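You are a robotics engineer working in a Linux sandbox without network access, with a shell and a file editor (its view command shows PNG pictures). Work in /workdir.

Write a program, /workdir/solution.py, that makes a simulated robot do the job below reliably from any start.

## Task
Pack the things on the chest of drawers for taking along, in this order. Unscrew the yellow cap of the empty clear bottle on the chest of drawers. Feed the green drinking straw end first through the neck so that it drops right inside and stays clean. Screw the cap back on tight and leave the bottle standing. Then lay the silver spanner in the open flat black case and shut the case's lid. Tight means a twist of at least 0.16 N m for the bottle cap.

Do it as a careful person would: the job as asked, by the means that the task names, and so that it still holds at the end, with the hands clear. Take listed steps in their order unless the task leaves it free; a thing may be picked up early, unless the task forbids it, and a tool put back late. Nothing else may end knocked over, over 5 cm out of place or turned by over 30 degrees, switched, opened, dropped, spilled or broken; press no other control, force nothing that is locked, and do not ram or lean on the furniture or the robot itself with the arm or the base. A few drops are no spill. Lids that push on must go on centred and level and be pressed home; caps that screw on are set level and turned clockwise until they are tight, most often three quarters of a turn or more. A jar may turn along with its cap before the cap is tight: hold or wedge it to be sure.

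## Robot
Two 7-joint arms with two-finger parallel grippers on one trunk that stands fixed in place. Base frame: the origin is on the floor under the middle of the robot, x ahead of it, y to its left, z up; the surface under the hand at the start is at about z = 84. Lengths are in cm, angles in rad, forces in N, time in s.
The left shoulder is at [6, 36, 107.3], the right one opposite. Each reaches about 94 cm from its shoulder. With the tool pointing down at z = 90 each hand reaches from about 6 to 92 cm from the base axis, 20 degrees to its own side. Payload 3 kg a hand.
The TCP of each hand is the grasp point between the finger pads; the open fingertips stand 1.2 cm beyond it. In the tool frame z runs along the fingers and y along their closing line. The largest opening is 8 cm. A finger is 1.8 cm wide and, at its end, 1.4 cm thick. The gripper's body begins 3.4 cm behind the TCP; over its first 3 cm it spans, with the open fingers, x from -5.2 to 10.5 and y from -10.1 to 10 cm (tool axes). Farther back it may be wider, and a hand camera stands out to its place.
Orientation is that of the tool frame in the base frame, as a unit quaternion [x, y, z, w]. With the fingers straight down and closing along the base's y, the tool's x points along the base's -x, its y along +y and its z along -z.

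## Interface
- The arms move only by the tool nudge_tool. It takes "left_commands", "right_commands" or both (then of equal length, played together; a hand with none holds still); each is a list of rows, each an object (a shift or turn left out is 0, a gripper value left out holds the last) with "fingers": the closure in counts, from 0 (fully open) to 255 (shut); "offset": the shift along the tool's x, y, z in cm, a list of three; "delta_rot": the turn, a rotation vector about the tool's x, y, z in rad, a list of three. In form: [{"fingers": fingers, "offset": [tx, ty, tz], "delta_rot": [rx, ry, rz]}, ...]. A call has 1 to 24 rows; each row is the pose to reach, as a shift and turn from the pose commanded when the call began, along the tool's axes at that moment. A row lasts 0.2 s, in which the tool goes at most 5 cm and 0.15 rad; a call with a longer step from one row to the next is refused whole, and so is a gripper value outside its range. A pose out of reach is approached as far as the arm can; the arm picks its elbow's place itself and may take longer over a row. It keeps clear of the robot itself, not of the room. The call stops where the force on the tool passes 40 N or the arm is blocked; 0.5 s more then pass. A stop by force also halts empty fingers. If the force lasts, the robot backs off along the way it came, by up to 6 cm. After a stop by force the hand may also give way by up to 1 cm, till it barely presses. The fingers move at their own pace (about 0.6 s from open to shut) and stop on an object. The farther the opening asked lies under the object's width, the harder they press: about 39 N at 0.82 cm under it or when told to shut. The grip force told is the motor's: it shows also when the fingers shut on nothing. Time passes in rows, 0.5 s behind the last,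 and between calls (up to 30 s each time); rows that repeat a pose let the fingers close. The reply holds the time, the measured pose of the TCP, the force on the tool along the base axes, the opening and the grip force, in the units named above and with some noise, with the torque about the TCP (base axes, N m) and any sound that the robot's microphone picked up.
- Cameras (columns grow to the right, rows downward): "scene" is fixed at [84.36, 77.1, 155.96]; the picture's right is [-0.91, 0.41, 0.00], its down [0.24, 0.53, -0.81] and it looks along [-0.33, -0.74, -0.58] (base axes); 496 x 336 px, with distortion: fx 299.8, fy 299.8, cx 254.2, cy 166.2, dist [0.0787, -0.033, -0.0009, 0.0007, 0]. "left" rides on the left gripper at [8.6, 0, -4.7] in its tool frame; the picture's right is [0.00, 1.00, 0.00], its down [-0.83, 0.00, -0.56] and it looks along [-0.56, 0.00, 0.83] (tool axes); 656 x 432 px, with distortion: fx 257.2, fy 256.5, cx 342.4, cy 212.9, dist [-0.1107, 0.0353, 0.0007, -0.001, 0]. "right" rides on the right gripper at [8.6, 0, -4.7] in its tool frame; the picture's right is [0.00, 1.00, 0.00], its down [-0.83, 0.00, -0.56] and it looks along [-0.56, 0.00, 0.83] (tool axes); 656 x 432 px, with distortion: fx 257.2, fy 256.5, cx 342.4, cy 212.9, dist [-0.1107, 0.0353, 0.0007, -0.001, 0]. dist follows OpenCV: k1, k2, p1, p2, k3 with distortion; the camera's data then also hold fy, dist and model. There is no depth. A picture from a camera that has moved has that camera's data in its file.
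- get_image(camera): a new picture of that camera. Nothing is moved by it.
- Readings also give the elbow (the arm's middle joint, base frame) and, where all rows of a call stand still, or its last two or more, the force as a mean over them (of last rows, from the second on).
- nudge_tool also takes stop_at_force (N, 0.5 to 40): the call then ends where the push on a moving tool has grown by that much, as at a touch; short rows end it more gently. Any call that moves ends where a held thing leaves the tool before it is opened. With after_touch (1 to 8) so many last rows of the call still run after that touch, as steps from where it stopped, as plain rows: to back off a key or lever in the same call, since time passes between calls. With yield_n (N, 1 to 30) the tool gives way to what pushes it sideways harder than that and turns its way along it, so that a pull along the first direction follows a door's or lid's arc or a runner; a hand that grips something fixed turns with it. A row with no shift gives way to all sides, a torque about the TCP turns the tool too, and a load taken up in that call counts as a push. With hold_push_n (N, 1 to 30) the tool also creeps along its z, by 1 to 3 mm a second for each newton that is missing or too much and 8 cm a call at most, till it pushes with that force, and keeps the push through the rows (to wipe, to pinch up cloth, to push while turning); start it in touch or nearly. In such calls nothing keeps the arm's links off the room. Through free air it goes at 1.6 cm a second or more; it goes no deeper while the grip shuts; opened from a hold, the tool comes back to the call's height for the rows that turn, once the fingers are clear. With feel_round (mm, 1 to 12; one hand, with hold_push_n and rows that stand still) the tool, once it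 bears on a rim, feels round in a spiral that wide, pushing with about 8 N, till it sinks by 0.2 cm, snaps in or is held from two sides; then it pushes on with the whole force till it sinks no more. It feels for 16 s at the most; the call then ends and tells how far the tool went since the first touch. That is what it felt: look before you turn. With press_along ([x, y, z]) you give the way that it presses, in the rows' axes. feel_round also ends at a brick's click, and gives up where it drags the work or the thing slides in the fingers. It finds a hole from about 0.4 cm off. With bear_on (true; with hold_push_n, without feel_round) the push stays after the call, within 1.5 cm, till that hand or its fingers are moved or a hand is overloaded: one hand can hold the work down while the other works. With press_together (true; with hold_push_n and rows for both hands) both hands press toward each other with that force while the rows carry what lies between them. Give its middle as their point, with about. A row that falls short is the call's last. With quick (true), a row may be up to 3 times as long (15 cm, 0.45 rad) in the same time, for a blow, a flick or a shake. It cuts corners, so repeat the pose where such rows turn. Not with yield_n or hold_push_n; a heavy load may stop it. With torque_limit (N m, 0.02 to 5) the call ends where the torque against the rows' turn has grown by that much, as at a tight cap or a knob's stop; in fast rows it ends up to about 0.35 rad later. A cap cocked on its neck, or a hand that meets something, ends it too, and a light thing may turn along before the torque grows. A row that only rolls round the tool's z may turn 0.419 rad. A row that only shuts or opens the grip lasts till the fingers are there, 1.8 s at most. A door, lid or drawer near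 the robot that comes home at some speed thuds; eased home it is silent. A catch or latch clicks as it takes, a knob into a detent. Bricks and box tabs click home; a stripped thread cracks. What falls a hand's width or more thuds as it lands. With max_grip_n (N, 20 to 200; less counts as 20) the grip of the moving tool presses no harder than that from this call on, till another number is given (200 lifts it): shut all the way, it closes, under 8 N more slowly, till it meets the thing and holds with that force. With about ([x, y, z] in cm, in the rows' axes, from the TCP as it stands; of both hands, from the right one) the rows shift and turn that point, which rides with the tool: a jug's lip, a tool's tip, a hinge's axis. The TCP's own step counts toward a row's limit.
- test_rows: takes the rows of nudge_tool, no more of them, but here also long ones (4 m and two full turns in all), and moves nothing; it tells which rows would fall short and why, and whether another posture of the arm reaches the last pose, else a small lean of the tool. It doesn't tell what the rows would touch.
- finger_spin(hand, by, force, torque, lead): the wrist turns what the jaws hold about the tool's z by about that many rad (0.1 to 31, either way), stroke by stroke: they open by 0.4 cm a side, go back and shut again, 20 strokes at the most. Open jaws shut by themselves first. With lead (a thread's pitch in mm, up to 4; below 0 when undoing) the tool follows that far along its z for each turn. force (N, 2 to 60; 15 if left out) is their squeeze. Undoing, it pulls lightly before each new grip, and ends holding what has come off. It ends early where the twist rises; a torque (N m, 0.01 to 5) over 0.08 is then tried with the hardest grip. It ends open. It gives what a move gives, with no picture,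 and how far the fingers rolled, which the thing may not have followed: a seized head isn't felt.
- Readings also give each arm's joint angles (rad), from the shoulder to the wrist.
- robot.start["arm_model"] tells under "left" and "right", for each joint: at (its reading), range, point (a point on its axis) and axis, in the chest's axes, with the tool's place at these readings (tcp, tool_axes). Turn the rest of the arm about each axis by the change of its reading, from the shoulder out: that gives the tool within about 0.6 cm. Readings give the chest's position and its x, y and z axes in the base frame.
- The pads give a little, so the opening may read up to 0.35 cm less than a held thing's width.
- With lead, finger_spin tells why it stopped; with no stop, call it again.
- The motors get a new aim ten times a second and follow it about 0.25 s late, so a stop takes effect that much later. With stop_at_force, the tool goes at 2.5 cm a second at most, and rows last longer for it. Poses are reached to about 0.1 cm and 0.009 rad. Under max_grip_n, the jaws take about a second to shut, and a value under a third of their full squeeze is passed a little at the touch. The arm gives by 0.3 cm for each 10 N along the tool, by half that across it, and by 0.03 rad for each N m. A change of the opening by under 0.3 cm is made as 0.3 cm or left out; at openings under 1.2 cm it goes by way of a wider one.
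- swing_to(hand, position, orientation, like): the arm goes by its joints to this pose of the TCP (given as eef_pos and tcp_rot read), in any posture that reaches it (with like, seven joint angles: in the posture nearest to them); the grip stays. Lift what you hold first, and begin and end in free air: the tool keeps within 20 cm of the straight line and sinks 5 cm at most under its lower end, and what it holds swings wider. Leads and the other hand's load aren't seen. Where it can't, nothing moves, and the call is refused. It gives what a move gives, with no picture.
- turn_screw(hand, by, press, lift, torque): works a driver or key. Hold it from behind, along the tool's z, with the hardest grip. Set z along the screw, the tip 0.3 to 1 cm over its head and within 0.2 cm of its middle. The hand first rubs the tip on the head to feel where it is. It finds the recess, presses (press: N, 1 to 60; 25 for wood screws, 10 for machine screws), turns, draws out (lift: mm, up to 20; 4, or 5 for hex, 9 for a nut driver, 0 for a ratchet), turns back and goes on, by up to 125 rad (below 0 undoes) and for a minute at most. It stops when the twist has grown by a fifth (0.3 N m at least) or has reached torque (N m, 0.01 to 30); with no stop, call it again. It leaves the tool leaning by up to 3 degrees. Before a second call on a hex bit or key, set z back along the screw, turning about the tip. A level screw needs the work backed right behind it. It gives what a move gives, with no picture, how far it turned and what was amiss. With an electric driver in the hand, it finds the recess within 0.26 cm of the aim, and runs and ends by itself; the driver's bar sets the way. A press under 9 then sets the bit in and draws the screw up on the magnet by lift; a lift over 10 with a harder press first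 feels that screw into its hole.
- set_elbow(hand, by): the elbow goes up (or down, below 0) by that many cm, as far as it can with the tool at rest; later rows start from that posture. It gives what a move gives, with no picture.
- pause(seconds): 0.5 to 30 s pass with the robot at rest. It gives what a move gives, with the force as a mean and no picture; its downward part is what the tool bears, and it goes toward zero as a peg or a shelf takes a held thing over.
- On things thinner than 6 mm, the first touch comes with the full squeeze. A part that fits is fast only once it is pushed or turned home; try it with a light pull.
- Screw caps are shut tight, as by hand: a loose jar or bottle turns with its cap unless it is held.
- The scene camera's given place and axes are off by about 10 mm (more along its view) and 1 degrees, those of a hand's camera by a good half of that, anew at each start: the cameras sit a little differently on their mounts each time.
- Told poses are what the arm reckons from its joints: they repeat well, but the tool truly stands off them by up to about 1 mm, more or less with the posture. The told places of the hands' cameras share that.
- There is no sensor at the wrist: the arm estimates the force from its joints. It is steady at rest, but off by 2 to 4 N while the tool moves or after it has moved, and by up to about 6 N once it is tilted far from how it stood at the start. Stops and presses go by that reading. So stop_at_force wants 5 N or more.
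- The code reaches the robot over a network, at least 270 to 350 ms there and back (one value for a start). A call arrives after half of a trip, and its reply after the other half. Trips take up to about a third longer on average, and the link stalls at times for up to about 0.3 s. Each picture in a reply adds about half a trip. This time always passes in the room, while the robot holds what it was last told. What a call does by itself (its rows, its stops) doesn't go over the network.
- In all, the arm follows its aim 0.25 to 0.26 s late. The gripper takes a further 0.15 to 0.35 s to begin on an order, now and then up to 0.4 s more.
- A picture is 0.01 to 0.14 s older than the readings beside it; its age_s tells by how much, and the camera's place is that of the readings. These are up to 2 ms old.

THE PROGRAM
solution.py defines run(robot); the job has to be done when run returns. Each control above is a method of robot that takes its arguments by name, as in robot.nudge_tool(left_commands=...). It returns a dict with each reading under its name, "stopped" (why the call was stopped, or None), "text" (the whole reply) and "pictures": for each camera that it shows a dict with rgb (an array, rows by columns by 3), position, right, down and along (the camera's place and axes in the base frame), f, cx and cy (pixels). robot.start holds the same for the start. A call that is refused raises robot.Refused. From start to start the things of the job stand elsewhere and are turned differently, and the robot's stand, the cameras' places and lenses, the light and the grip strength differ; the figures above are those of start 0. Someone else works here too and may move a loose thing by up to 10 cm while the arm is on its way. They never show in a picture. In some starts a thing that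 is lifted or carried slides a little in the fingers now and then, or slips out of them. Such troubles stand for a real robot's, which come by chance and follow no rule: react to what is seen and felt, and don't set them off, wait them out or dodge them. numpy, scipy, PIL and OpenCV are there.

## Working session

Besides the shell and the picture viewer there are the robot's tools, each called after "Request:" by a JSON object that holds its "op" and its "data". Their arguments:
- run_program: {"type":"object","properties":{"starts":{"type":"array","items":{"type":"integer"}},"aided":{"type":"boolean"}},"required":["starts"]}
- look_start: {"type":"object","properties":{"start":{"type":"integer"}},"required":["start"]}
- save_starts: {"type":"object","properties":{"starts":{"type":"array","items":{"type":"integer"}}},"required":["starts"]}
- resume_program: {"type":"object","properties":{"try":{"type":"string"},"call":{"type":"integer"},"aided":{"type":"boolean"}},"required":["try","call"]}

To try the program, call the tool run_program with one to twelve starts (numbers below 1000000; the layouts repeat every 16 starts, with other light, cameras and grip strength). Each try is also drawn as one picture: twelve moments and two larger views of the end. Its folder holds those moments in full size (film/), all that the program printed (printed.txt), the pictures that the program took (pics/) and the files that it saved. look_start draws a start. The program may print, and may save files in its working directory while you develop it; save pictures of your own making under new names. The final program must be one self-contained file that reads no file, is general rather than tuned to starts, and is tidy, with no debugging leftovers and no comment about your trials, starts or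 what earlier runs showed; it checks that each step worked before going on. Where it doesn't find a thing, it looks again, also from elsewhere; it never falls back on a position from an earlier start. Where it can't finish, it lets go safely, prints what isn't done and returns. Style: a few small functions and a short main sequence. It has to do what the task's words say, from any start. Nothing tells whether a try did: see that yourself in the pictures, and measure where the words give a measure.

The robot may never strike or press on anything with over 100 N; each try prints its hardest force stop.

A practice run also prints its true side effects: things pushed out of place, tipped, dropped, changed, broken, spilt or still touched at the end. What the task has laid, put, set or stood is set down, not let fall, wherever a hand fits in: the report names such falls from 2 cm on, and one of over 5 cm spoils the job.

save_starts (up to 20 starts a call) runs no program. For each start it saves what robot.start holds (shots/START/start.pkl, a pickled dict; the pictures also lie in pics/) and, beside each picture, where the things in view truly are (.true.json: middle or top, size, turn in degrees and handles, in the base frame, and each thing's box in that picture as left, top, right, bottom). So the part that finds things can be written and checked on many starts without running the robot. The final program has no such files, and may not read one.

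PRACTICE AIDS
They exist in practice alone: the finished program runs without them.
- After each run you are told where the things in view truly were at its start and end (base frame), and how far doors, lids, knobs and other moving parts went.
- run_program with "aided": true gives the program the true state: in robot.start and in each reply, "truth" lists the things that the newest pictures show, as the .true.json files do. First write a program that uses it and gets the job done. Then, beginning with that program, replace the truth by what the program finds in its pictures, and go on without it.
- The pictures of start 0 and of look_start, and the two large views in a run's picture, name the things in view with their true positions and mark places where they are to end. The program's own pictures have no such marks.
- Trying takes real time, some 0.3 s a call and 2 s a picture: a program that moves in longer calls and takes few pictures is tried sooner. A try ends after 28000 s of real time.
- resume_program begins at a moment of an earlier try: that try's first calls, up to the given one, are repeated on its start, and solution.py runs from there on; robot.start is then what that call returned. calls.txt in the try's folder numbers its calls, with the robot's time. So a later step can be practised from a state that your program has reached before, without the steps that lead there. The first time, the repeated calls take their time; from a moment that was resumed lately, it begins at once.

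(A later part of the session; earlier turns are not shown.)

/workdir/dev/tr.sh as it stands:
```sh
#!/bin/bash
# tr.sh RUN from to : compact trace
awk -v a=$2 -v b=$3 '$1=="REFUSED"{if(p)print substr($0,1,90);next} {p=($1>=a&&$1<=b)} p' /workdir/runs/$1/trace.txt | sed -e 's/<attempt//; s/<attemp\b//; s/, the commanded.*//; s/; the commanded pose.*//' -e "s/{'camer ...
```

```bash
cd /workdir; cat src/c_see.py src/d_cell.py
```

```text
# ---------------------------------------------------------------- pictures

WOOD = np.array([62., 51., 47.])


def ramp(value, low, high):
    return np.clip((value - low) / (high - low), 0, 1)


def contrast(image):
    """How far each pixel stands out from its surroundings, so that glare does not count."""
    return image + 2.56 - cv2.medianBlur(np.uint8(np.clip(50 * image + 128, 0, 255)), 51) / 50


class View:
    """A picture with its camera; mount is the camera's turn and shift from where it is said to sit."""

    def __init__(self, picture, mount, robot_balls, wood=WOOD):
        self.rgb, self.mount, self.robot_balls, self.wood = picture['rgb'], mount, robot_balls, wood
        self.told_eye = np.array(picture['position'])
        self.told_axes = Rot.from_matrix(np.transpose([picture['right'], picture['down'], picture['along']])).as_matrix()
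        self.lens = np.array([[picture['f'], 0, picture['cx']], [0, picture['fy'], picture['cy']], [0, 0, 1]])
        self.dist = np.array(picture['dist'])
        self.cues = {}

    eye = property(lambda self: self.told_eye + self.told_axes @ self.mount[3:])
    axes = property(lambda self: self.told_axes @ turned(self.mount[:3], 1))

    def pixels(self, points):
        local = (points - self.eye) @ self.axes
        xy = local[..., :2] / np.maximum(local[..., 2:], .1)
        square = np.minimum((xy ** 2).sum(-1, keepdims=True), 4)
        k1, k2, p1, p2 = self.dist[:4]
        xy = xy * (1 + k1 * square + k2 * square ** 2 + 2 * (xy @ [p2, p1])[..., None]) + square * [p2, p1]
        return xy * self.lens.diagonal()[:2] + self.lens[:2, 2]

    def own_rays(self, pixels):
        xy = cv2.undistortPointsIter(np.float64(pixels).reshape(-1, 1, 2), self.lens, self.dist, None, None, (3, 30, 1e-6))
        return unit(np.insert(xy[:, 0], 2, 1, axis=1))

    def sample(self, image, points):
        return map_coordinates(image, np.moveaxis(self.pixels(points), -1, 0)[::-1], order=1)

    @cached_property
    def free(self):
        """1 where the robot is not in the picture."""
        height, width = self.rgb.shape[:2]
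        rays = self.own_rays(grid(np.arange(1.5, height, 4), np.arange(1.5, width, 4))[:, ::-1]) @ self.told_axes.T
        toward, radii = self.robot_balls[0] - self.told_eye, self.robot_balls[1] + .3
        outside = norm(toward) > radii + 1
        hidden = (rays @ toward[outside].T > np.sqrt(norm(toward[outside]) ** 2 - radii[outside] ** 2)).any(1)
        return cv2.resize(np.float32(~hidden).reshape(height // 4, width // 4), (width, height))

    @cached_property
    def features(self):
        grey = cv2.createCLAHE(3, (6, 4)).apply(cv2.cvtColor(self.rgb, cv2.COLOR_RGB2GRAY))
        sift = cv2.SIFT_create(1500, contrastThreshold=.015, enable_precise_upscale=True)
        points, marks = sift.detectAndCompute(grey, np.uint8(self.free > .9))
        return self.own_rays([p.pt for p in points]), np.sqrt(marks / marks.sum(1, keepdims=True))

    def learn_wood(self, chest):
        """Take the colour of the chest's top in this picture as the measure of all colours."""
        points = np.insert(placed(grid(np.arange(-21, 21), np.arange(-38, 38)), chest), 2, TOP, axis=1)
        points = points[self.sample(self.free * self.cue('brown'), points) > .5]
        if len(points) > 100:
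            self.wood = np.array([np.median(self.sample(np.float32(self.rgb[..., i]), points)) for i in range(3)])
        self.cues = {}

    def cue(self, name):
        if name not in self.cues:
            smooth = cv2.GaussianBlur(np.float32(self.rgb), (0, 0), 1.5 if name in ('brown', 'black') else .6)
            self.cues[name] = np.float32(CUES[name](*np.log((smooth + 4) / (self.wood + 4)).transpose(2, 0, 1)))
        return self.cues[name]


CUES = {
    'brown': lambda r, g, b: ramp(r - b, -.2, -.1) * ramp(r - b, .4, .3) * ramp(g, .7, .4) * ramp(g, -.7, -.5),
    'blue': lambda r, g, b: ramp(b - r, .4, .7),
    'white': lambda r, g, b: ramp(np.minimum(r, b), .3, .7),
    'black': lambda r, g, b: ramp(r, -.1, -.4) * ramp(b - r, .7, .5) * ramp(b - r, .07, .19),
    'yellow': lambda r, g, b: ramp(np.minimum(r, g) - b, .35, .65) * ramp(r - g, .45, .3),
    'green': lambda r, g, b: ramp(g - np.maximum(r, b), .15, .45),
    'greenish': lambda r, g, b: ramp(g - np.maximum(r, b), .04, .14),
    'greenness': lambda r, g, b: g - (r + b) / 2,
    'steel': lambda r, g, b: ramp(contrast(2 * b - r), .12, .5) * ramp(g - np.maximum(r, b), .25, .1),
    'light': lambda r, g, b: np.maximum(r, b - .25),
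    'pale': lambda r, g, b: (r + g) / 2,
}


def calibrate(views):
    """The mount that makes the rays to the same marks in a hand's pictures meet."""
    pairs = []
    for (i, a), (j, b) in itertools.combinations(enumerate(views), 2):
        for best, second in cv2.BFMatcher().knnMatch(a.features[1], b.features[1], k=2):
            if best.distance < .8 * second.distance:
                pairs.append((i, j, a.features[0][best.queryIdx], b.features[0][best.trainIdx]))
    check(len(pairs) > 50, 'the pictures have too little in common')
    first, second, rays_a, rays_b = map(np.array, zip(*pairs))
    told_axes, told_eyes = np.array([v.told_axes for v in views]), np.array([v.told_eye for v in views])

    def misses(mount):
        axes, eyes = told_axes @ turned(mount[:3], 1), told_eyes + told_axes @ mount[3:]
        a, b = np.einsum('nij,nj->ni', axes[first], rays_a), np.einsum('nij,nj->ni', axes[second], rays_b)
        base = unit(eyes[second] - eyes[first])
        return 257 * (np.cross(base, a) * b).sum(1) / np.hypot(norm(np.cross(base, a)), norm(np.cross(base, b)))

    mount, usual = np.zeros(6), np.array([.01] * 3 + [1] * 3)
    for pixels in (8, 3, 1, .5):
        near = np.abs(misses(mount)) < 4 * pixels
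        fit = least_squares(lambda m: np.r_[misses(m)[near], .3 * m / usual], mount, loss='cauchy', f_scale=pixels, x_scale=usual)
        mount = fit.x
    return mount, (.5 * np.sqrt(np.linalg.inv(fit.jac.T @ fit.jac).diagonal()) / usual).max()


# ---------------------------------------------------------------- finding things

def layer(views, cue, z, ticks, screens):
    """What the views show of a cue on a level plane, sharp and blurred."""
    points = np.stack([*np.meshgrid(*ticks, indexing='ij'), np.full((len(ticks[0]), len(ticks[1])), z)], -1)
    total, seen = .003, .01
    for view in views:
        shown = cv2.remap(np.dstack([view.cue(cue) * view.free, view.free]), np.float32(view.pixels(points)), None, cv2.INTER_LINEAR)
        visible = in_sight(view.eye, points, screens)
        total, seen = total + visible * shown[..., 0], seen + visible * shown[..., 1]
    return total / seen, cv2.GaussianBlur(total / seen, (0, 0), 3)


def flat_score(model, fine, views, places, screens=()):
    """A function that scores a level model at places like these, leaving out what the screens hide.

    A model is a list of (cue, height, groups of points, weight); of each, the group that shows the cue most counts.
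    """
    reach = max(norm(part[2][0]).max() for part in model) + 3
    low, high = places[:, :2].min(0) - reach, places[:, :2].max(0) + reach
    ticks = [np.arange(a, b, fine) for a, b in zip(low, high)]
    layers = {key: layer(views, *key, ticks, screens) for key in {part[:2] for part in model}}

    def score(blurred, trial):
        def shown(image, points):
            return map_coordinates(image, np.moveaxis(placed(points, trial) - low, -1, 0) / fine, order=1, mode='nearest').mean(-1)

        return sum(weight * np.max([shown(layers[cue, z][blurred], points) for points in groups], 0)
                   for cue, z, groups, weight in model)

    return score


def refine(score, places, step):
    """Search with the blurred score, again along the best place's heading, and then near it with the sharp score."""
    step = np.array(step)
    for slide in (10, 0):
        best = climb(partial(score, True), places, 1.5 * step, rounds=6, tries=20)[0]
        noise = RNG.normal(size=(200, 3)) * np.linspace(0, 1, 200)[:, None]
        places = best + step * noise + np.outer(RNG.normal(size=200), slide * step[0] * flat(best[2])) * bool(step[2])
    return climb(partial(score, False), places, step / 2, keep=2, rounds=9)


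def outline(half, count):
    along = np.linspace(-1, 1, count)
    return np.vstack([grid(along, (-1, 1)), grid((-1, 1), along[1:-1])]) * half


def ring(radius, count=16):
    return radius * flat(np.arange(count) * 2 * np.pi / count)[:, :2]


def rod_model(cue, length, shaft, head, flank, height=.35):
    along, end = np.linspace(-1, 1, 13) * (length / 2 - 2), length / 2 * np.array([1, -1])
    parts = [([grid(along, (-shaft, shaft))], .7), ([grid(along[::2], (side,)) for side in (-flank, flank)], -.7),
             ([grid(np.outer(end, 1 - np.array([.6, 1.4, 2.4]) / length).ravel(), (-head, head))], .3),
             ([grid(end * (1 + .8 / length), (-head, head))], -.3)]
    return [(cue, TOP + height, groups, weight) for groups, weight in parts]


CHEST_MODEL = [('brown', TOP, [outline(CHEST - 1, 12)], 1), ('brown', TOP, [outline(CHEST + 1, 12)], -.7),
               ('brown', TOP, [grid(range(-18, 19, 6), range(-35, 36, 7))], 3),
               ('blue', TOP, [grid(CHEST[0] + np.array([3, 6]), range(-36, 37, 8))], 1)]
FAN_MODEL = [('white', TOP + 2, [np.vstack([ring(9), ring(5, 8)])], 1), ('white', TOP + 2, [ring(13)], -.6)]
STRAW_MODEL = rod_model('green', STRAW_LENGTH, .12, .12, .9)
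SPANNER_MODEL = rod_model('steel', SPANNER_LENGTH, .3, .75, 1.6)
ON_EDGE_MODEL = rod_model('steel', SPANNER_LENGTH, .1, .15, 1.4, 1.05)
BODY = np.array([(2.5, 3.15, 0), (4, 3.15, 0), (6, 3.15, 0), (8.5, 3.15, 0), (10.5, 3.03, 0), (12, 3.03, 0), (14, 3.17, 0),
                 (15.5, 3.17, -.06), (16.8, 3, -.2), (18, 2.7, -.35), (19, 2.25, -.55), (19.8, 1.7, -.7)]) + [TOP, 0, 0]
RIM_SLOPES = -np.array([0, .12, .25, .45, .7, 1.1, 1.7, 2.6])
CAP_EDGES = np.vstack([grid([CAP + .75], [1.55], RIM_SLOPES), grid([CAP - .75], [1.55], -RIM_SLOPES)])
NECK_EDGES = grid([NECK], [1.3], RIM_SLOPES)
BOX_EDGES = np.array([p for p in grid(*[(-1, -.4, .4, 1)] * 2, (-1, 1)) if np.abs(p[:2]).max() == 1])


def spanner_score(views, case, lid, lying, on_edge, blurred, places):
    """lying and on_edge score the spanner on the bare top; in or on the case it is looked up at its height."""
    scores, (lifts, slopes) = np.maximum(lying(blurred, places), .88 * on_edge(blurred, places)), resting(places, case)
    high = lifts > .1

    def shown(points):
        heights = TOP + .35 + lifts[high, None] + slopes[high, None] * points[:, 0]
        points, total, seen = np.dstack([placed(points * .97, places[high]), heights]), .003, .01
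        for view in views:
            weight = view.sample(view.free, points) * in_sight(view.eye, points, lid)
            image = cv2.GaussianBlur(view.cue('steel'), (0, 0), 3) if blurred else view.cue('steel')
            total, seen = total + weight * view.sample(image, points), seen + weight
        return (total / seen).mean(-1)

    scores[high] = sum(weight * np.max([shown(points) for points in groups], 0) for _, _, groups, weight in SPANNER_MODEL)
    return scores


def yellow_edge(inner, outer):
    return np.tanh(1.5 * np.maximum(inner - outer, 0))


def clear_edge(inner, outer):
    """Clear plastic is paler than a dark ground, and a little darker than a light one."""
    light = ramp(outer, .55, .85)
    return (1 - light) * np.tanh(2.5 * np.maximum(inner - outer, 0)) + light * np.tanh(10 * (outer - inner)) * ramp(inner, .4, .6)


def round_score(views, cue, judge, profile, blurred, places):
    """How well a cue just inside and just outside its outline speaks for an upright round thing.

    Its profile is a list of (height, radius, slope).
    """
    height, radius, slope = profile.T
    total, seen = 0, len(profile) / 2
    for view in views:
        toward = view.eye[:2] - places[:, :2]
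        cosine = (radius + slope * (view.eye[2] - height)) / norm(toward)[:, None]
        around = bearing(toward)[:, None] + np.multiply.outer([1, -1], np.arccos(np.clip(cosine, -1, 1)))
        edge = places[:, None] * [1, 1, 0] + radius[:, None] * flat(around) + height[:, None] * UP
        outward = (.5 if blurred else .12) * unit(flat(around) - slope[:, None] * UP)
        weight = view.sample(view.free, edge) * (np.abs(cosine) < 1)
        shown = judge(view.sample(view.cue(cue), edge - outward), view.sample(view.cue(cue), edge + outward))
        total, seen = total + (weight * shown).sum((0, 2)), seen + weight.sum((0, 2))
    return total / seen


def bottle_score(views, capped, blurred, places):
    body = round_score(views, 'pale', clear_edge, BODY, blurred, places)
    if capped:
        return .6 * body + .4 * round_score(views, 'yellow', yellow_edge, CAP_EDGES, blurred, places)
    return .5 * body + .3 * round_score(views, 'pale', clear_edge, NECK_EDGES, blurred, places)


def cap_score(views, blurred, places):
    return round_score(views, 'yellow', yellow_edge, CAP_EDGES + [LOOSE_CAP - CAP, 0, 0], blurred, places)


def case_score(views, lid, blurred, places):
    """How much blacker and darker it is just inside the case's outline than just outside."""
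    boxes = [solid((0, 0, TOP + 1.7), (*CASE, 1.7)), *lid_solids(np.zeros(3), lid)]
    margin = 1.2 if blurred else .35
    inner = np.vstack([centre + (BOX_EDGES * np.maximum(half - margin, 0)) @ axes.T for centre, half, _, axes in boxes])
    outer = np.vstack([centre + (BOX_EDGES * (half + margin)) @ axes.T for centre, half, _, axes in boxes])
    rot, origin = yawed(places[:, 2]), places * [1, 1, 0]
    points = origin[:, None] + np.stack([inner, outer])[:, None] @ rot.swapaxes(1, 2)
    total, seen = 0, 3
    for view in views:
        beside = in_sight(np.einsum('ni,nij->nj', view.eye - origin, rot)[:, None], outer, boxes, margin / 2)
        free, black, light = (view.sample(image, points) for image in (view.free, view.cue('black'), view.cue('light')))
        weights = np.array([free[0], free[1] * beside, free[0] * free[1] * beside])
        shown = [black[0] - .5, .5 - black[1], np.tanh(5 * (light[1] - light[0]))]
        total, seen = total + (weights * shown).sum(-1), seen + weights.sum(-1)
    return [.3, .3, .7] @ (total / seen)


# ---------------------------------------------------------------- the work place

# How a thing is searched for: the least score that counts, the spacing and headings of the first tries, the later steps.
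Kind = namedtuple('Kind', 'sure spacing headings step')
KINDS = {'bottle': Kind(.32, .8, [0], (.3, .3, 0)), 'cap': Kind(.4, .8, [0], (.3, .3, 0)),
         'case': Kind(.6, 3, range(0, 360, 15), (.8, .8, .08)),
         'straw': Kind(.45, 1.2, range(0, 180, 9), (.45, .45, .04)),
         'spanner': Kind(.52, 1.2, range(0, 180, 9), (.45, .45, .06))}
RODS = {'straw': (STRAW_LENGTH, .7), 'spanner': (SPANNER_LENGTH - 2, 1), 'cap': (0, 2)}
SURVEY = [(0, .75, 0, 38), (.8, .95, 0, 38), (0, 1.4, .8, 42), (0, 1.15, 0, 33), (0, 1.4, -.8, 42), (-.8, .95, 0, 38)]


class Cell:
    """The robot, its latest readings, and the places where the things were last seen."""

    def __init__(self, robot):
        self.robot, self.read = robot, dict(robot.start)
        self.arms = self.left, self.right = Arm(self, 'left'), Arm(self, 'right')
        self.mounts = {'left': self.left.mount, 'right': self.right.mount, 'scene': np.zeros(6)}
        self.woods = {camera: [WOOD] for camera in self.mounts}
        self.places, self.homes, self.lost, self.doubtful = {}, {}, set(), []
        self.capped, self.fed, self.tight, self.lid = True, False, False, LID_OPEN
        self.sounds, self.work_spot, self.seeker = '', None, self.right

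    def call(self, control, **arguments):
        reply = getattr(self.robot, control)(**arguments)
        self.read.update(reply)
        self.sounds += str(reply.get('heard', ''))
        return reply

    def view(self, camera, reply):
        balls = [np.concatenate(parts) for parts in zip(*(arm.balls(arm.q) for arm in self.arms))]
        view = View(reply['pictures'][camera], self.mounts[camera], balls, np.median(self.woods[camera], 0))
        if 'chest' in self.places:
            view.learn_wood(self.places['chest'])
            self.woods[camera].append(view.wood)
        return view

    def picture(self, camera):
        return self.view(camera, self.call('get_image', camera=camera))

    def frame_of(self, name):
        """Takes poses from a thing's own frame to the base frame, also where the spanner lies on the case's rim."""
        lift, slope = resting(self.places[name], self.places['case']) if name == 'spanner' else (0, 0)
        return stand(self.places[name]) @ shifted(tilted((0, -1, 0), np.arctan(slope)), lift * UP)

    def spanner_lift(self):
        return resting(self.places['spanner'], self.places['case'])[0]

    def shape(self, name, place, skip=()):
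        if name == 'case':
            return tray_solids(place) * ('tray' not in skip) + lid_solids(place, self.lid) * ('lid' not in skip)
        if name == 'unseen':
            return [solid(at(place, TOP), (*CHEST, 23), 0, yawed(place[2]))]
        if name in RODS:
            return rod_solids(place, *RODS[name])
        return {'chest': chest_solids, 'fan': fan_solids, 'bottle': bottle_solids}[name](place)

    def things(self, *skip):
        skip += tuple(arm.holds for arm in self.arms if arm.holds != 'bottle')
        return sum((self.shape(name, place, skip) for name, place in self.places.items() if name not in skip), self.doubtful)

    def supposing(self, name, place, question):
        """The answer to a question about the cell if a thing stood at another place."""
        real, self.places[name] = self.places[name], place
        try:
            return question(self)
        finally:
            self.places[name] = real

    def solids(self, arm, *skip):
        other = self.other(arm)
        return self.things(*skip) + TRUNK + other.solids(other.q) * (other.side not in skip)

    def other(self, arm):
        return self.right if arm is self.left else self.left

    def overhang(self, points, margin=4.):
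        """How far points lie outside the chest's top, less a margin."""
        chest = self.places['chest']
        local = (points[..., :2] - chest[:2]) @ yawed(chest[2])[:2, :2]
        return norm(np.maximum(np.abs(local) - CHEST + margin, 0))

    def hazard(self, load, points):
        """How bad it is to carry a load at these points: beyond the top or, for the spanner, high over the case."""
        hazard = self.overhang(points) * bool(load)
        if load == 'spanner':
            hazard += ramp(norm(points[..., :2] - self.places['case'][:2]), 13, 8) * np.clip(points[..., 2] - RIM - 3, 0, 10)
        return hazard

    def anywhere(self, spacing, headings=(0,)):
        """Places all over the chest's top."""
        local = grid(np.arange(1 - CHEST[0], CHEST[0], spacing), np.arange(1 - CHEST[1], CHEST[1], spacing), headings)
        return np.c_[placed(local, self.places['chest']), local[:, 2]]

    def scorer(self, name, views, places):
        if name not in ('straw', 'spanner'):
            return {'case': partial(case_score, views, self.lid), 'bottle': partial(bottle_score, views, self.capped),
                    'cap': partial(cap_score, views)}[name]
        lid = lid_solids(self.places['case'], self.lid)
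        level = partial(flat_score, fine=.15, views=views, places=places, screens=lid)
        if name == 'straw':
            return level(STRAW_MODEL)
        return partial(spanner_score, views, self.places['case'], lid, level(SPANNER_MODEL), level(ON_EDGE_MODEL))

    def likelihood(self, name, score, blurred, places):
        """The score, lessened far from where the thing last was, and at the fan's bright foot."""
        from_last, from_fan = (norm((places - self.places.get(thing, places))[:, :2]) for thing in (name, 'fan'))
        return score(blurred, places) * (1 - ramp(from_last, 15, 40) / 4 - ramp(from_fan, 16, 13) / 3)

    def search(self, arm, name, views=()):
        """Find a thing anywhere on the top, looking from one side after another until it is seen for sure."""
        views, kind = list(views), KINDS[name]
        places = self.anywhere(kind.spacing, np.radians(kind.headings))
        target = self.places.get(name, self.places['chest'])
        for wish, strictness in zip([*SURVEY[::-1], None], (1, 1, 1, 1, .95, .9, .85)):
            if len(views) > 2:
                place, score = refine(partial(self.likelihood, name, self.scorer(name, views, places)), places, kind.step)
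                if score > strictness * kind.sure:
                    if name in self.places and (name != 'case' or self.lid == LID_DOWN):
                        place[2] -= np.pi * round((place[2] - self.places[name][2]) / np.pi)
                    self.places[name], self.doubtful = place, []
                    self.lost.discard(name)
                    return
            if len(views) > 4:
                target = self.places['chest']
            check(wish, f'the {name} is not to be seen')
            views.append(arm.look(at(target, TOP + 13 * (name == 'bottle')), *wish))

    def confirm(self, name, views):
        """Correct a thing's place by the views; False if they do not show it there, or show it better nearby."""
        last, kind = self.places[name], KINDS[name]
        places = self.anywhere(kind.spacing, np.radians(kind.headings))
        places = np.vstack([last, places[norm(places[:, :2] - last[:2]) < 13]])
        score = self.scorer(name, views, places)
        pull = {'bottle': .3, 'case': .06}.get(name, .02) * np.array([1, 1, 50])
        place, _ = climb(lambda trial: score(False, trial) - (trial - last) ** 2 @ pull,
                         last + kind.step * RNG.normal(size=(200, 3)), np.divide(kind.step, 2), keep=2, rounds=9)
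        here, (rival, there) = score(False, place[None])[0], refine(score, places, kind.step)
        if here < .6 * kind.sure or (there > max(here + .05, kind.sure) and norm(rival[:2] - place[:2]) > 1.5):
            self.doubtful = self.shape(name, rival) * bool(there > kind.sure)
            return False
        self.places[name] = place
        return True

    def look_again(self, arm, name, views=None):
        """Make sure that a thing is still in its place, from other sides too if there is any doubt."""
        last, tool, retreat = self.places[name], arm.pose, arm.retreat
        if self.confirm(name, views or [arm.picture()]):
            return
        self.lost.add(name)
        arm.withdraw()
        posture = arm.q
        self.search(arm, name)
        change = self.places[name] - last
        check(norm(change[:2]) < 1.5 and np.cos(change[2]) > .99, f'the {name} has moved')
        arm.travel(posture)
        arm.retreat = retreat
        arm.move(tool)


def find_furniture(cell, views):
    places = grid(range(10, 101, 4), range(-70, 71, 4), np.radians(range(-96, 97, 6)))
    chest, score = refine(flat_score(CHEST_MODEL, .5, views, places), places, (1.5, 1.5, .035))
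    check(score > 2, 'the chest of drawers is not in view')
    for view in views:
        view.learn_wood(chest)
    cell.places.update(chest=chest, unseen=chest)
    places = cell.anywhere(2)
    cell.places['fan'] = at(refine(flat_score(FAN_MODEL, .5, views, places), places, (1.5, 1.5, 0))[0], chest[2])


def survey(cell):
    """Look over the chest with each hand, set its camera right, and find the things."""
    first = {camera: cell.picture(camera) for camera in cell.mounts}
    find_furniture(cell, list(first.values()))
    views = []
    for arm in (cell.right, cell.left):
        cell.other(arm).park()
        away = at(cell.places['chest'] - arm.shoulder, 0)
        target = at(arm.shoulder, TOP) + min(norm(away) - 8, 80) * unit(away)
        own = [first[arm.side]] + [arm.look(target, *wish) for wish in SURVEY]
        arm.mount[:], doubt = calibrate(own)
        check(doubt < .5, f'the {arm.side} camera could not be set right')
        views += own
    find_furniture(cell, views)
    for name in ('bottle', 'case', 'straw', 'spanner'):
        cell.search(cell.left, name, views)
    del cell.places['unseen']
```

```bash
cd /workdir; cat src/e_ways.py; cat dev/dbg.py; cat dev/ed.py; cat runs/049_start96/printed.txt; cat runs/049_start97/printed.txt
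```

```text
# ---------------------------------------------------------------- ways to get at the things

# Paths of the tool in the frame of a thing, with a cost each. The hand looks at the thing from the first poses.
Ways = namedtuple('Ways', 'thing paths costs width skip spare')
HEADINGS = np.radians(range(0, 360, 15))
CAP_GRIP, STRAW_DROP = TOP + 22.5, TOP + 23.7


def ways(thing, options, width=8., skip=(), spare=lambda place: []):
    """skip names the things that the hand may touch, and spare gives further room that it has to leave free."""
    paths, costs = zip(*options)
    return Ways(thing, np.array(paths), np.array(costs, float), width, skip, spare)


def raised(tool, *heights):
    return [shifted(tool, height * UP) for height in heights]


def cap_ways(holder=0.):
    """Straight down on the bottle, with the camera best across the heading of the hand that holds it."""
    return ways('bottle', [(raised(pose(CAP_GRIP * UP, leaning(heading, 0.)), 6.5, 4, 1.5), 3 * np.cos(heading - holder) ** 2)
                           for heading in HEADINGS])


def loose_cap_ways():
    tools = [pose((LOOSE_CAP + CAP_GRIP - CAP) * UP, leaning(heading, 0.)) for heading in HEADINGS]
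    return ways('cap', [(raised(tool, 12, 4, 0), 0) for tool in tools], 5.5, ('cap',))


def hold_ways():
    options = []
    for heading, lean in grid(HEADINGS, np.radians([78, 72])):
        tool = pose((TOP + 14) * UP - .4 * flat(heading), leaning(heading, lean))
        options.append(([shifted(tool, up * UP - back * flat(heading)) for back, up in ((11, 3), (6, .5), (0, 0))], 3 * np.cos(lean)))
    return ways('bottle', options, skip=('bottle',), spare=headroom)


def carry_ways(track):
    """Take the bottle by its top, carry it just over the chest along the track, and draw back.

    The hand always leans, since the cap may cling to pads that stand square to it.
    """
    options = []
    for heading, lean, roll in grid(HEADINGS, np.radians([16, 28, 42, 60, 78]), (0, np.pi)):
        tool = pose((CAP + .1 + .4 * np.cos(lean)) * UP, leaning(heading, lean) @ turned(UP, roll))
        back = UP / 3 - tool[:3, 2]
        carry = [shifted(tool, point + 1.3 * UP) for point in track]
        options.append(([shifted(tool, 8 * back), shifted(tool, 3.5 * back), tool, *carry, shifted(carry[-1], 5 * back)], 2 * lean + roll / 3))
    return ways('bottle', options, skip=('bottle',))


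def pick_pose(along, heading, lean):
    """The fingertips just over the top, astride a thing that lies along x."""
    rot = leaning(heading, lean)
    return pose((along, 0, TOP + .14 + .9 * abs(np.sin(lean))) - FINGERTIP * rot[:, 2], rot)


def pick_path(along, heading, lean):
    tool = pick_pose(along, heading, lean)
    return [shifted(tool, 4 * UP - 8 * tool[:3, 2]), *raised(tool, 4, 2, 0)]


def straw_ways():
    options = []
    for end, inward, turn, lean in grid((0, np.pi), (2.5, 5, 8), (0, np.pi), np.linspace(-1, 1, 9)):
        path = pick_path((inward - STRAW_LENGTH / 2) * np.cos(end), end + turn, lean)
        options.append((path, .4 * inward + turn / 3 + 3 * abs(lean) + 4 * lean ** 2))
    return ways('straw', options, 2.5, ('straw',))


def feed_pose(tip, direction, heading, height):
    """The tool pose that hangs a straw, given in the tool's frame, straight over the neck with its tip at this height."""
    rot = frame(-UP, flat(heading)) @ frame(direction, UP).T
    return pose(height * UP - rot @ tip, rot)


def feed_ways(tip=(-19, 0, 1), direction=(-1, 0, 0), headings=HEADINGS):
    tools = [feed_pose(np.array(tip), np.array(direction), heading, NECK) for heading in headings]
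    return ways('bottle', [(raised(tool, 4.5, -8, STRAW_DROP + 2 * abs(direction[2]) - tool[2, 3]), 0) for tool in tools], .6)


def lay_ways(lean, along):
    """Low over the rim into the case, tipped away from its lid, and out again; along is where the fingers are on the spanner."""
    options = []
    for heading, tip, x, y, turn in grid((0, np.pi), np.radians([15, 20, 25]), (-1, 0, 1), (-.6, -1.2, -1.8), (-.25, 0, .25)):
        tool = pose((x, y, TOP + 1.8), turned((1, 0, 0), tip) @ yawed(turn)) @ shifted(pick_pose(along * np.cos(heading), heading, lean), -TOP * UP)
        options.append((raised(tool, 3.2, 2.8, 0, 4) + [shifted(tool, (0, -2, 13))], 3 * tip + .4 * abs(x) + 2 * abs(turn)))
    return ways('case', options, 1.8, ('spanner',))


def spanner_ways(cell, lean):
    """Down on the spanner, so that the hand can go straight on into the case.

    A spanner on the case's rim has room under it, so there the fingers go deeper and may tip aside.
    """
    options, lay, on_rim = [], lay_ways(lean, 0), cell.spanner_lift() > 1
    case = np.linalg.inv(cell.frame_of('spanner')) @ cell.frame_of('case')
    for along, heading, tip in grid((0, -1.5, 1.5, -3.2, 3.2), (0, np.pi), (0, -.35, .35) if on_rim else [0]):
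        pick = tilted((1, 0, 0), tip) @ shifted(pick_path(along, heading, lean), -.6 * on_rim * UP)
        for i in RNG.choice(len(lay.paths), 24, replace=False):
            turn = Rot.from_matrix((np.linalg.inv(pick[0]) @ case @ lay.paths[i, 0])[:3, :3]).magnitude()
            options.append(([*pick, *case @ lay.paths[i]], 1.5 * abs(along) + 6 * abs(tip) + turn + lay.costs[i]))
    return ways('spanner', options, 2.3, ('spanner',), lambda _: tray_solids(cell.places['case'], .5 * on_rim))


def lid_ways(angle):
    """Come behind the lid with shut fingertips and follow the arc of its edge; a push lower down drags the case."""
    lids = [lid_frame(np.zeros(3), a) for a in np.linspace(angle, np.radians(15), 7)]
    options = []
    for (out, behind), along, (heading, lean), roll in itertools.product(
            ((10, 2), (11.5, 3), (12.4, 2.6)), (-7.5, -4, 0, 4, 7.5), [(0., 0.), *grid(HEADINGS[::3], (.3, .6, 1))], HEADINGS[::6]):
        rot = leaning(heading, lean) @ turned(UP, roll)
        tips = [(along, out, -LID_DEPTH - behind)] + [(along, 12.1 - .5 * lean, -LID_DEPTH - 1)] * 2 + [(along, 11.3, -LID_DEPTH - 1)] * 4
        path = [pose(hinge + axes @ tip - .3 * rot[:, 2], rot) for (hinge, axes), tip in zip(lids, tips)]
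        entry = [shifted(path[0], back * unit(UP / 2 - rot[:, 2])) for back in (9, 5.5, 3, 1.5)]
        options.append((entry + path, .4 * abs(along) + 1.5 * lean + rot[1, 2]))
    found, lid = ways('case', options, 0., ('lid', 'spanner')), lid_solids(np.zeros(3), angle)
    clear = gap(*carried(np.vstack([HAND, finger_balls(0)]), found.paths[:, :5]), lid).min(1) > .7
    return found._replace(paths=found.paths[clear], costs=found.costs[clear])


def slide_ways(start, end):
    """Put spread fingertips down on both sides of the case's middle line, and push its front wall along that line."""
    options = []
    for heading, lean, aside in grid((-np.pi / 2, np.pi / 2), (0, -.25, .25, -.5, .5), (0, -1.5, 1.5)):
        down, pushed = (shifted(pick_pose(aside, heading, lean), (0, y, 1.7)) for y in (start, end))
        options.append((raised(down, 12, 5, 0) + raised(pushed, 0, 5), 6 * abs(lean) + abs(aside)))
    return ways('case', options, 6., ('tray', 'spanner') + ('lid',) * bool(end > start))


def press_ways():
    options = []
    for heading, lean in grid(HEADINGS, (0, .3, .6)):
        tool = shifted(pick_pose(0, heading, lean), (0, -4.3, RIM + LID_DEPTH - TOP))
        options.append((raised(tool, 12, 4), 6 * lean))
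    return ways('case', options, 0.)


def choose(cell, arm, options, alone=False):
    """Plan one of the ways; alone leaves the other arm out of account."""
    solids = cell.solids(arm, *options.skip, *('left', 'right') * alone) + options.spare(cell.places[options.thing])
    return arm.plan(cell.frame_of(options.thing) @ options.paths, options.costs, solids, options.width)


def free_arm(cell, options):
    """An empty hand that can follow one of these ways, with the other arm parked; or None."""
    for arm in (cell.right, cell.left):
        if not arm.holds and choose(cell, arm, options, alone=True):
            cell.other(arm).park()
            return arm
    return None


def check_way(cell, way, name):
    """A thing that there is no way to may not be where it seems to be."""
    if not way:
        cell.lost.add(name)
        raise Trouble(f'no hand can get at the {name}')


def approach(cell, arm, options):
    """Go toward a thing, looking at it twice more on the way; gives the rest of the path."""
    choice = arm and (choose(cell, arm, options) or choose(cell, arm, options))
    check_way(cell, choice, options.thing)
    path = options.paths[choice.index]
    arm.travel(choice.postures[0])
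    arm.opening, arm.retreat = options.width, []
    for tool in path[:2]:
        arm.retreat = [arm.pose]
        arm.move(cell.frame_of(options.thing) @ tool, fingers=None if arm.holds else closure_for(options.width))
        cell.look_again(arm, options.thing)
    path = cell.frame_of(options.thing) @ path
    arm.retreat = [path[1], path[0]]
    return path[2:]


# ================================================================ debugging add-on
import pickle, time as _time
np.set_printoptions(precision=2, suppress=True, linewidth=200)
LOG, TRUTH = [], {}
_call, _view = Cell.call, Cell.view
def _dcall(self, control, **a):
    try: r = _call(self, control, **a)
    except self.robot.Refused as e:
        open('trace.txt', 'a').write(f'REFUSED {control} {str(e)[:200]}\n'); raise
    side = a.get('hand') or ('left' if 'left_commands' in a or a.get('camera') == 'left' else 'right')
    import sys; f = sys._getframe(1); names = []
    while f and f.f_code.co_name != 'run': names.append(f.f_code.co_name); f = f.f_back
    extra = {k: v for k, v in r.items() if not k.startswith(('left', 'right', 'chest')) and k not in ('t', 'text', 'pictures', 'truth') and v}
    opts = {k: v for k, v in a.items() if k not in ('hand', 'position', 'orientation', 'like') and 'commands' not in k}
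    self.n = getattr(self, 'n', 0) + 1; reply, r = r, self.read
    open('trace.txt', 'a').write(f"{self.n} t{r['t']} {'<'.join(n for n in names if n[0] != '<')[:60]} {side[0].upper()} {opts or ''} {r[side + '_eef_pos']} F{r[side + '_wrist_force']} w{r[side + '_width']} g{r[side + '_grip_force']} {extra or ''}"
        + (f" dq{np.abs(np.array(a['like']) - r[side + '_joint angles']).max():.2f}" if 'like' in a else '') + (f' pic{len(LOG)}' if control == 'get_image' else '') + '\n')
    return reply
def _dview(self, camera, reply):
    v = _view(self, camera, reply)
    import sys; f = sys._getframe(1); names = []
    while f and f.f_code.co_name != 'run': names.append(f.f_code.co_name); f = f.f_back
    for t in reply.get('truth', []): TRUTH[t['name'] + ('/top' if 'top' in t else '')] = dict(t, t=self.read['t'])
    LOG.append(dict(cam=camera, tag='<'.join(n for n in names[1:] if n[0] != '<' and n != 'picture')[:40], pic=reply['pictures'][camera], balls=v.robot_balls, mount=v.mount.copy(),
                    truth=dict(TRUTH), places=dict(self.places), lid=self.lid, read={k: x for k, x in self.read.items() if k not in ('pictures', 'truth', 'text')}))
    pickle.dump(LOG[-1], open('log.pkls', 'ab'))
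    LOG[-1] = None
    return v
Cell.call, Cell.view = _dcall, _dview
_print = print
def print(*a, **k):
    import sys, traceback
    _print(*a, **k); open('trace.txt', 'a').write('REFUSED ---- ' + ' '.join(map(str, a))[:150] + '\n')
    e = sys.exc_info()[1]
    if e is not None and not isinstance(e, Trouble): open('errors.txt', 'a').write(traceback.format_exc())
import os; os.chdir('/workdir/src')
A,B,C,D,E,F='a_geo.py b_arm.py c_see.py d_cell.py e_ways.py f_job.py'.split()
def sub(p,a,b,new):
    s=open(p).read(); i=s.index(a); j=s.index(b,i) if b else len(s); open(p,'w').write(s[:i]+new+s[j:])
def rep(p,a,b):
    s=open(p).read(); assert a in s,a; open(p,'w').write(s.replace(a,b))
screw_cap_on: the cap has not come off (the grip shut on nothing)
screw_cap_on: the cap is not to be seen
screw_cap_on: the cap is not to be seen
screw_cap_on: the cap is not to be seen
screw_cap_on: the cap is not to be seen
screw_cap_on: the cap is not to be seen
screw_cap_on: the cap is not to be seen
screw_cap_on: the cap is not to be seen
Not done: screw_cap_on, put_bottle_back, lay_spanner, lower_lid, latch_lid, put_case_back, put_bottle_back
lay_spanner: the spanner has moved
lay_spanner: stopped in row 6 (right hand): the held thing left the tool; the commanded pose is now the measured one
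lay_spanner: stopped in row 4 (right hand): the held thing left the tool; the commanded pose is now the measured one
lay_spanner: no hand can get at the spanner
lay_spanner: stopped in row 5 (right hand): the held thing left the tool; the commanded pose is now the measured one
Done.
```

```bash
cd /workdir; grep -n "screw_cap_on" runs/049_start96/trace.txt | head -3; dev/tr.sh 049_start96 30 125 230
```

```text
94:94 t225.2 swing<travel<approach<hold_bottle<screw_cap_on<attempt L  [62.33, 16.65, 100.95] F[-8.2, -3.4, -1.8] w3.32 g0.0  dq0.03
95:95 t226.9 move<approach<hold_bottle<screw_cap_on<attempt L  [62.22, 16.65, 101.05] F[-8.2, -2.8, -1.9] w7.96 g0.1 
96:96 t226.9 picture<picture<look_again<approach<hold_bottle<screw_cap_on L {'camera': 'left'} [62.22, 16.65, 101.05] F[-8.2, -2.8, -1.9] w7.96 g0.1  pic36
30 t50.9 swing<look<survey L  [61.49,24.46,110.43] F[-0.6,0.8,0.1] w8.0 g0.0  dq0.01
31 t50.9 picture<look<survey L [61.49,24.46,110.43] F[-0.6,0.8,0.1] w8.0 g0.0  pic14
32 t73.1 swing<look<search<survey L  [64.56,23.87,111.16] F[-1.3,0.4,1.2] w8.0 g0.1  dq0.01
33 t73.1 picture<look<search<survey L [64.56,23.87,111.16] F[-1.3,0.4,1.2] w8.0 g0.1  pic15
34 t84.1 swing<look<search<survey L  [67.56,14.21,117.4] F[-2.0,-0.4,-0.1] w8.0 g0.0  dq0.01
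35 t84.1 picture<look<search<survey L [67.56,14.21,117.4] F[-2.0,-0.4,-0.1] w8.0 g0.0  pic16
36 t97.6 swing<approach<hold_bottle<unscrew_cap L  [62.04,16.35,101.0] F[-8.0,-2.5,-1.8] w8.0 g0.0  dq0.06
37 t98.7 move<approach<hold_bottle<unscrew_cap L  [62.03,16.46,101.03] F[-8.0,-1.7,-1.4] w8.0 g0.1 
38 t98.7 picture<look_again<approach<hold_bottle<unscrew_cap< L [62.03,16.46,101.03] F[-8.0,-1.7,-1.4] w8.0 g0.1  pic17
39 t100.7 move<approach<hold_bottle<unscrew_cap L  [63.33,11.49,98.44] F[-7.3,-1.7,-0.8] w8.0 g0.1 
40 t100.7 picture<look_again<approach<hold_bottle<unscrew_cap< L [63.33,11.49,98.44] F[-7.3,-1.7,-0.8] w8.0 g0.1  pic18
41 t102.9 move<hold_bottle<unscrew_cap L  [64.84,5.74,98.04] F[-6.3,-3.3,-2.0] w8.0 g0.1 
42 t105.0 grip<hold_bottle<unscrew_cap L {max_grip_n: 30} [64.85,5.72,98.07] F[-6.4,-3.1,0.8] w5.35 g26.6 
43 t107.3 swing<approach<unscrew_cap R  [38.56,-22.05,143.2] F[-2.1,1.8,0.9] w8.0 g0.2  dq0.02
44 t109.3 swing<approach<unscrew_cap R  [54.42,-10.25,131.91] F[-2.5,2.0,1.6] w8.0 g0.1  dq0.04
45 t111.6 swing<approach<unscrew_cap R  [64.95,5.35,112.97] F[-2.1,1.0,1.4] w8.0 g0.1  dq0.04
46 t112.6 move<approach<unscrew_cap R  [64.94,5.33,112.99] F[-2.4,0.8,1.6] w8.0 g0.1 
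47 t112.6 picture<look_again<approach<unscrew_cap R [64.94,5.33,112.99] F[-2.4,0.8,1.6] w8.0 g0.1  pic19
48 t114.3 move<withdraw<look_again<approach<unscrew_cap R  [64.94,5.33,112.99] F[-2.2,0.8,1.6] w8.0 g0.1 
49 t116.6 swing<look<search<look_again<approach<unscrew_cap<att R  [51.78,7.82,123.49] F[-0.7,0.3,-1.4] w8.0 g0.0  dq0.00
50 t116.6 picture<look<search<look_again<approach<unscrew_cap< R [51.78,7.82,123.49] F[-0.7,0.3,-1.4] w8.0 g0.0  pic20
51 t121.0 swing<look<search<look_again<approach<unscrew_cap<att R  [57.13,1.49,130.85] F[-0.4,1.6,-0.1] w8.0 g0.1  dq0.02
52 t121.0 picture<look<search<look_again<approach<unscrew_cap< R [57.13,1.49,130.85] F[-0.4,1.6,-0.1] w8.0 g0.1  pic21
53 t124.1 swing<look<search<look_again<approach<unscrew_cap<att R  [60.16,2.03,120.98] F[-1.1,0.9,2.5] w8.0 g0.0  dq0.04
54 t124.1 picture<look<search<look_again<approach<unscrew_cap< R [60.16,2.03,120.98] F[-1.1,0.9,2.5] w8.0 g0.0  pic22
55 t126.7 swing<look_again<approach<unscrew_cap R  [64.91,5.35,112.97] F[-0.1,-0.6,2.0] w8.0 g0.1  dq0.02
56 t127.8 move<look_again<approach<unscrew_cap R  [64.92,5.35,112.98] F[-2.7,-0.2,0.5] w8.0 g0.1 
57 t129.0 move<approach<unscrew_cap R  [64.83,5.88,110.6] F[-1.5,1.4,1.7] w8.0 g0.0 
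58 t129.0 picture<look_again<approach<unscrew_cap R [64.83,5.88,110.6] F[-1.5,1.4,1.7] w8.0 g0.0  pic23
59 t131.0 move<unscrew_cap R  [64.79,6.21,106.44] F[-3.0,0.1,1.7] w8.0 g0.1 
60 t163.1 spin<twist_off<unscrew_cap R {by: -12,force: 30,lead: -3} [64.91,5.51,107.44] F[-3.5,1.9,1.3] w3.07 g28.6 {stopped: it has come off its thread and is still held,fingers rolled: -6.824,strokes: 4}
61 t164.4 move<take_cap<twist_off<unscrew_cap R  [64.9,5.45,111.97] F[-1.7,0.1,1.3] w3.07 g27.9 
62 t170.8 swing<look<watch_neck<feed_straw R  [48.76,1.44,123.52] F[-0.5,1.1,2.1] w3.07 g28.2  dq0.01
63 t170.8 picture<look<watch_neck<feed_straw R [48.76,1.44,123.52] F[-0.5,1.1,2.1] w3.07 g28.2  pic24
64 t172.8 grip<let_go<feed_straw L [64.84,5.73,98.07] F[-7.2,-1.7,-1.5] w7.96 g0.0 
65 t174.8 move<withdraw<let_go<feed_straw L  [61.99,16.38,100.99] F[-7.3,-2.6,-1.6] w7.96 g0.1 
66 t174.8 picture<feed_straw L [61.99,16.38,100.99] F[-7.3,-2.6,-1.6] w7.96 g0.1  pic25
67 t174.8 picture<feed_straw R [48.76,1.43,123.52] F[-1.1,2.4,2.6] w3.07 g27.9  pic26
68 t177.8 grip<pick_straw<feed_straw L [62.0,16.34,100.97] F[-7.2,-2.5,-1.5] w0.0 g19.2 
69 t181.3 swing<approach<pick_straw<feed_straw L  [58.69,7.86,127.57] F[-4.3,0.1,0.2] w0.0 g19.3  dq0.09
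70 t183.7 swing<approach<pick_straw<feed_straw L  [42.71,21.44,91.68] F[-1.7,0.0,-0.9] w0.0 g19.2  dq0.01
71 t186.6 swing<approach<pick_straw<feed_straw L  [68.45,18.82,97.33] F[-0.3,0.8,1.3] w0.0 g19.5  dq0.00
72 t188.2 move<approach<pick_straw<feed_straw L  [68.52,18.83,97.32] F[-0.9,0.1,1.1] w2.5 g0.1 
73 t188.2 picture<look_again<approach<pick_straw<feed_straw<at L [68.52,18.83,97.32] F[-0.9,0.1,1.1] w2.5 g0.1  pic27
74 t190.5 move<approach<pick_straw<feed_straw L  [68.29,18.65,89.37] F[-0.5,-0.8,0.9] w2.5 g0.1 
75 t190.5 picture<look_again<approach<pick_straw<feed_straw<at L [68.29,18.65,89.37] F[-0.5,-0.8,0.9] w2.5 g0.1  pic28
76 t193.5 move<pick_straw<feed_straw L  [68.06,18.6,85.31] F[-0.6,0.5,1.2] w2.5 g0.1 
77 t195.2 grip<pick_straw<feed_straw L [68.05,18.6,85.31] F[-0.4,0.6,1.1] w0.63 g1.0 
78 t197.4 move<take_rod<pick_straw<feed_straw L  [68.07,18.65,93.43] F[-1.0,0.2,-0.2] w0.63 g0.7 
79 t197.4 picture<has_load<pick_straw<feed_straw L [68.07,18.65,93.43] F[-1.0,0.2,-0.2] w0.63 g0.7  pic29
80 t201.6 swing<feed_straw L  [57.0,17.17,101.91] F[-1.8,0.3,1.4] w0.63 g0.7  dq0.03
81 t203.3 swing<feed_straw L  [59.33,19.02,123.5] F[-5.6,-1.0,-2.3] w0.63 g0.7  dq0.05
82 t205.4 swing<feed_straw L  [64.67,6.6,129.85] F[-9.3,-3.7,-2.5] w0.63 g0.6  dq0.28
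83 t205.4 picture<feed_straw L [64.67,6.6,129.85] F[-9.3,-3.7,-2.5] w0.63 g0.6  pic30
84 t205.4 picture<feed_straw R [48.79,1.45,123.55] F[-1.3,1.4,0.6] w3.07 g28.2  pic31
85 t208.2 move<feed_straw L  [64.95,6.28,126.81] F[-7.8,-4.2,-2.1] w0.63 g0.4 
86 t208.2 picture<feed_straw L [64.95,6.28,126.81] F[-7.8,-4.2,-2.1] w0.63 g0.4  pic32
87 t208.2 picture<feed_straw R [48.79,1.46,123.56] F[-1.6,1.4,0.1] w3.07 g27.9  pic33
88 t211.1 move<feed_straw L  [65.06,6.41,123.07] F[-8.7,-2.5,-2.1] w0.63 g0.6 
89 t215.1 move<feed_straw L  [65.05,6.42,107.75] F[-8.5,-2.8,-1.6] w0.63 g0.9 
90 t216.6 grip<let_go<feed_straw L [65.05,6.42,107.74] F[-8.3,-2.7,-1.6] w3.32 g0.0 
91 t218.6 move<withdraw<let_go<feed_straw L  [62.97,14.17,112.68] F[-8.2,-3.0,-2.4] w3.32 g0.1 
92 t218.6 picture<feed_straw L [62.97,14.17,112.68] F[-8.2,-3.0,-2.4] w3.32 g0.1  pic34
93 t218.6 picture<feed_straw R [48.81,1.45,123.55] F[-1.4,1.1,-0.1] w3.04 g27.6  pic35
94 t225.2 swing<approach<hold_bottle<screw_cap_on L  [62.33,16.65,100.95] F[-8.2,-3.4,-1.8] w3.32 g0.0  dq0.03
95 t226.9 move<approach<hold_bottle<screw_cap_on L  [62.22,16.65,101.05] F[-8.2,-2.8,-1.9] w7.96 g0.1 
96 t226.9 picture<look_again<approach<hold_bottle<screw_cap_on L [62.22,16.65,101.05] F[-8.2,-2.8,-1.9] w7.96 g0.1  pic36
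97 t229.7 move<approach<hold_bottle<screw_cap_on L  [63.22,11.73,98.44] F[-8.0,-3.5,-2.1] w7.96 g0.0 
98 t229.7 picture<look_again<approach<hold_bottle<screw_cap_on L [63.22,11.73,98.44] F[-8.0,-3.5,-2.1] w7.96 g0.0  pic37
99 t231.7 move<hold_bottle<screw_cap_on L  [64.72,5.84,98.06] F[-8.4,-2.2,-2.6] w7.96 g0.0 
100 t233.7 grip<hold_bottle<screw_cap_on L {max_grip_n: 30} [64.72,5.86,98.11] F[-8.1,-2.6,-0.8] w5.33 g27.6 
101 t236.3 swing<approach<screw_cap_on R  [64.8,5.48,112.98] F[-1.5,2.0,-0.4] w3.04 g27.9  dq0.03
102 t237.3 move<approach<screw_cap_on R  [64.84,5.49,113.02] F[-2.1,0.9,1.3] w3.04 g28.5 
103 t237.3 picture<look_again<approach<screw_cap_on R [64.84,5.49,113.02] F[-2.1,0.9,1.3] w3.04 g28.5  pic38
104 t239.2 move<approach<screw_cap_on R  [64.97,6.07,110.51] F[-3.1,1.3,0.8] w3.04 g28.3 
105 t239.2 picture<look_again<approach<screw_cap_on R [64.97,6.07,110.51] F[-3.1,1.3,0.8] w3.04 g28.3  pic39
106 t241.0 move<screw_cap_on R  [64.95,6.27,107.99] F[-3.7,0.7,1.9] w3.04 g27.9 
107 t242.8 move<touch<screw_cap_on R {stop_at_force: 5} [64.97,6.32,107.7] F[-0.8,1.6,2.2] w3.04 g27.9 {stopped: "row 5 (right hand): FORCE
108 t260.3 screw_cap_on R {hold_push_n: 6,feel_round: 5} [64.87,6.82,107.67] F[-4.9,0.2,6.5] w3.04 g27.7 {the right tool went since the first touch: [-0.14,0.48,-0.02]}
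109 t291.0 spin<screw_cap_on R {by: 12,force: 25,lead: 3,torque: 0.3} [64.68,6.13,107.46] F[-4.1,0.8,0.8] w4.7 g0.0 {stopped: the twist at the wrist rose to the torque asked for,heard: thud,fingers rolled: 1.065,strokes: 3}
110 t316.2 spin<twist_off<screw_cap_on R {by: -12,force: 30,lead: -3} [64.57,5.04,107.9] F[-3.1,1.3,-1.3] w0.0 g22.0 {stopped: the grip shut on nothing,fingers rolled: -0.803,strokes: 2}
REFUSED ---- screw_cap_on: the cap has not come off (the grip shut on nothing)
111 t317.9 grip<let_go<clear_hands<recover R [64.56,5.03,107.9] F[-2.5,0.7,-1.8] w7.98 g0.1 
112 t322.3 move<withdraw<let_go<clear_hands<recover R  [65.01,6.33,113.0] F[-1.2,2.3,0.6] w7.98 g0.1 
113 t323.7 grip<let_go<clear_hands<recover L [64.75,5.89,98.1] F[-7.3,-3.8,-1.4] w8.0 g0.0 
114 t326.5 move<withdraw<let_go<clear_hands<recover L  [61.98,16.38,100.99] F[-7.8,-2.7,-2.4] w8.0 g0.0 
115 t328.9 swing<park<recover R  [53.24,-10.22,135.03] F[-3.2,0.2,2.3] w7.98 g0.0  dq0.02
116 t331.6 swing<park<recover R  [37.0,-27.25,141.83] F[-2.7,0.3,1.2] w7.98 g0.0  dq0.01
117 t333.4 swing<park<recover R  [19.99,-39.97,137.96] F[-2.0,1.7,2.0] w7.98 g0.1  dq0.02
118 t336.3 swing<look<look_at_bottle<find_cap<recover L  [59.07,25.37,117.1] F[-2.8,-0.1,0.1] w8.0 g0.0  dq0.00
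119 t336.3 picture<look<look_at_bottle<find_cap<recover L [59.07,25.37,117.1] F[-2.8,-0.1,0.1] w8.0 g0.0  pic40
120 t339.6 swing<look<look_at_bottle<find_cap<recover L  [47.17,15.22,117.04] F[-3.1,-0.3,1.5] w8.0 g0.0  dq0.01
121 t339.6 picture<look<look_at_bottle<find_cap<recover L [47.17,15.22,117.04] F[-3.1,-0.3,1.5] w8.0 g0.0  pic41
122 t343.3 swing<look<look_at_bottle<find_cap<recover L  [46.21,-0.36,117.11] F[0.2,0.2,0.2] w8.0 g0.0  dq0.03
123 t343.3 picture<look<look_at_bottle<find_cap<recover L [46.21,-0.36,117.11] F[0.2,0.2,0.2] w8.0 g0.0  pic42
124 t347.7 swing<look<search<find_cap<recover L  [64.56,21.36,109.79] F[-1.1,0.5,1.7] w8.0 g0.0  dq0.06
125 t347.7 picture<look<search<find_cap<recover L [64.56,21.36,109.79] F[-1.1,0.5,1.7] w8.0 g0.0  pic43
```

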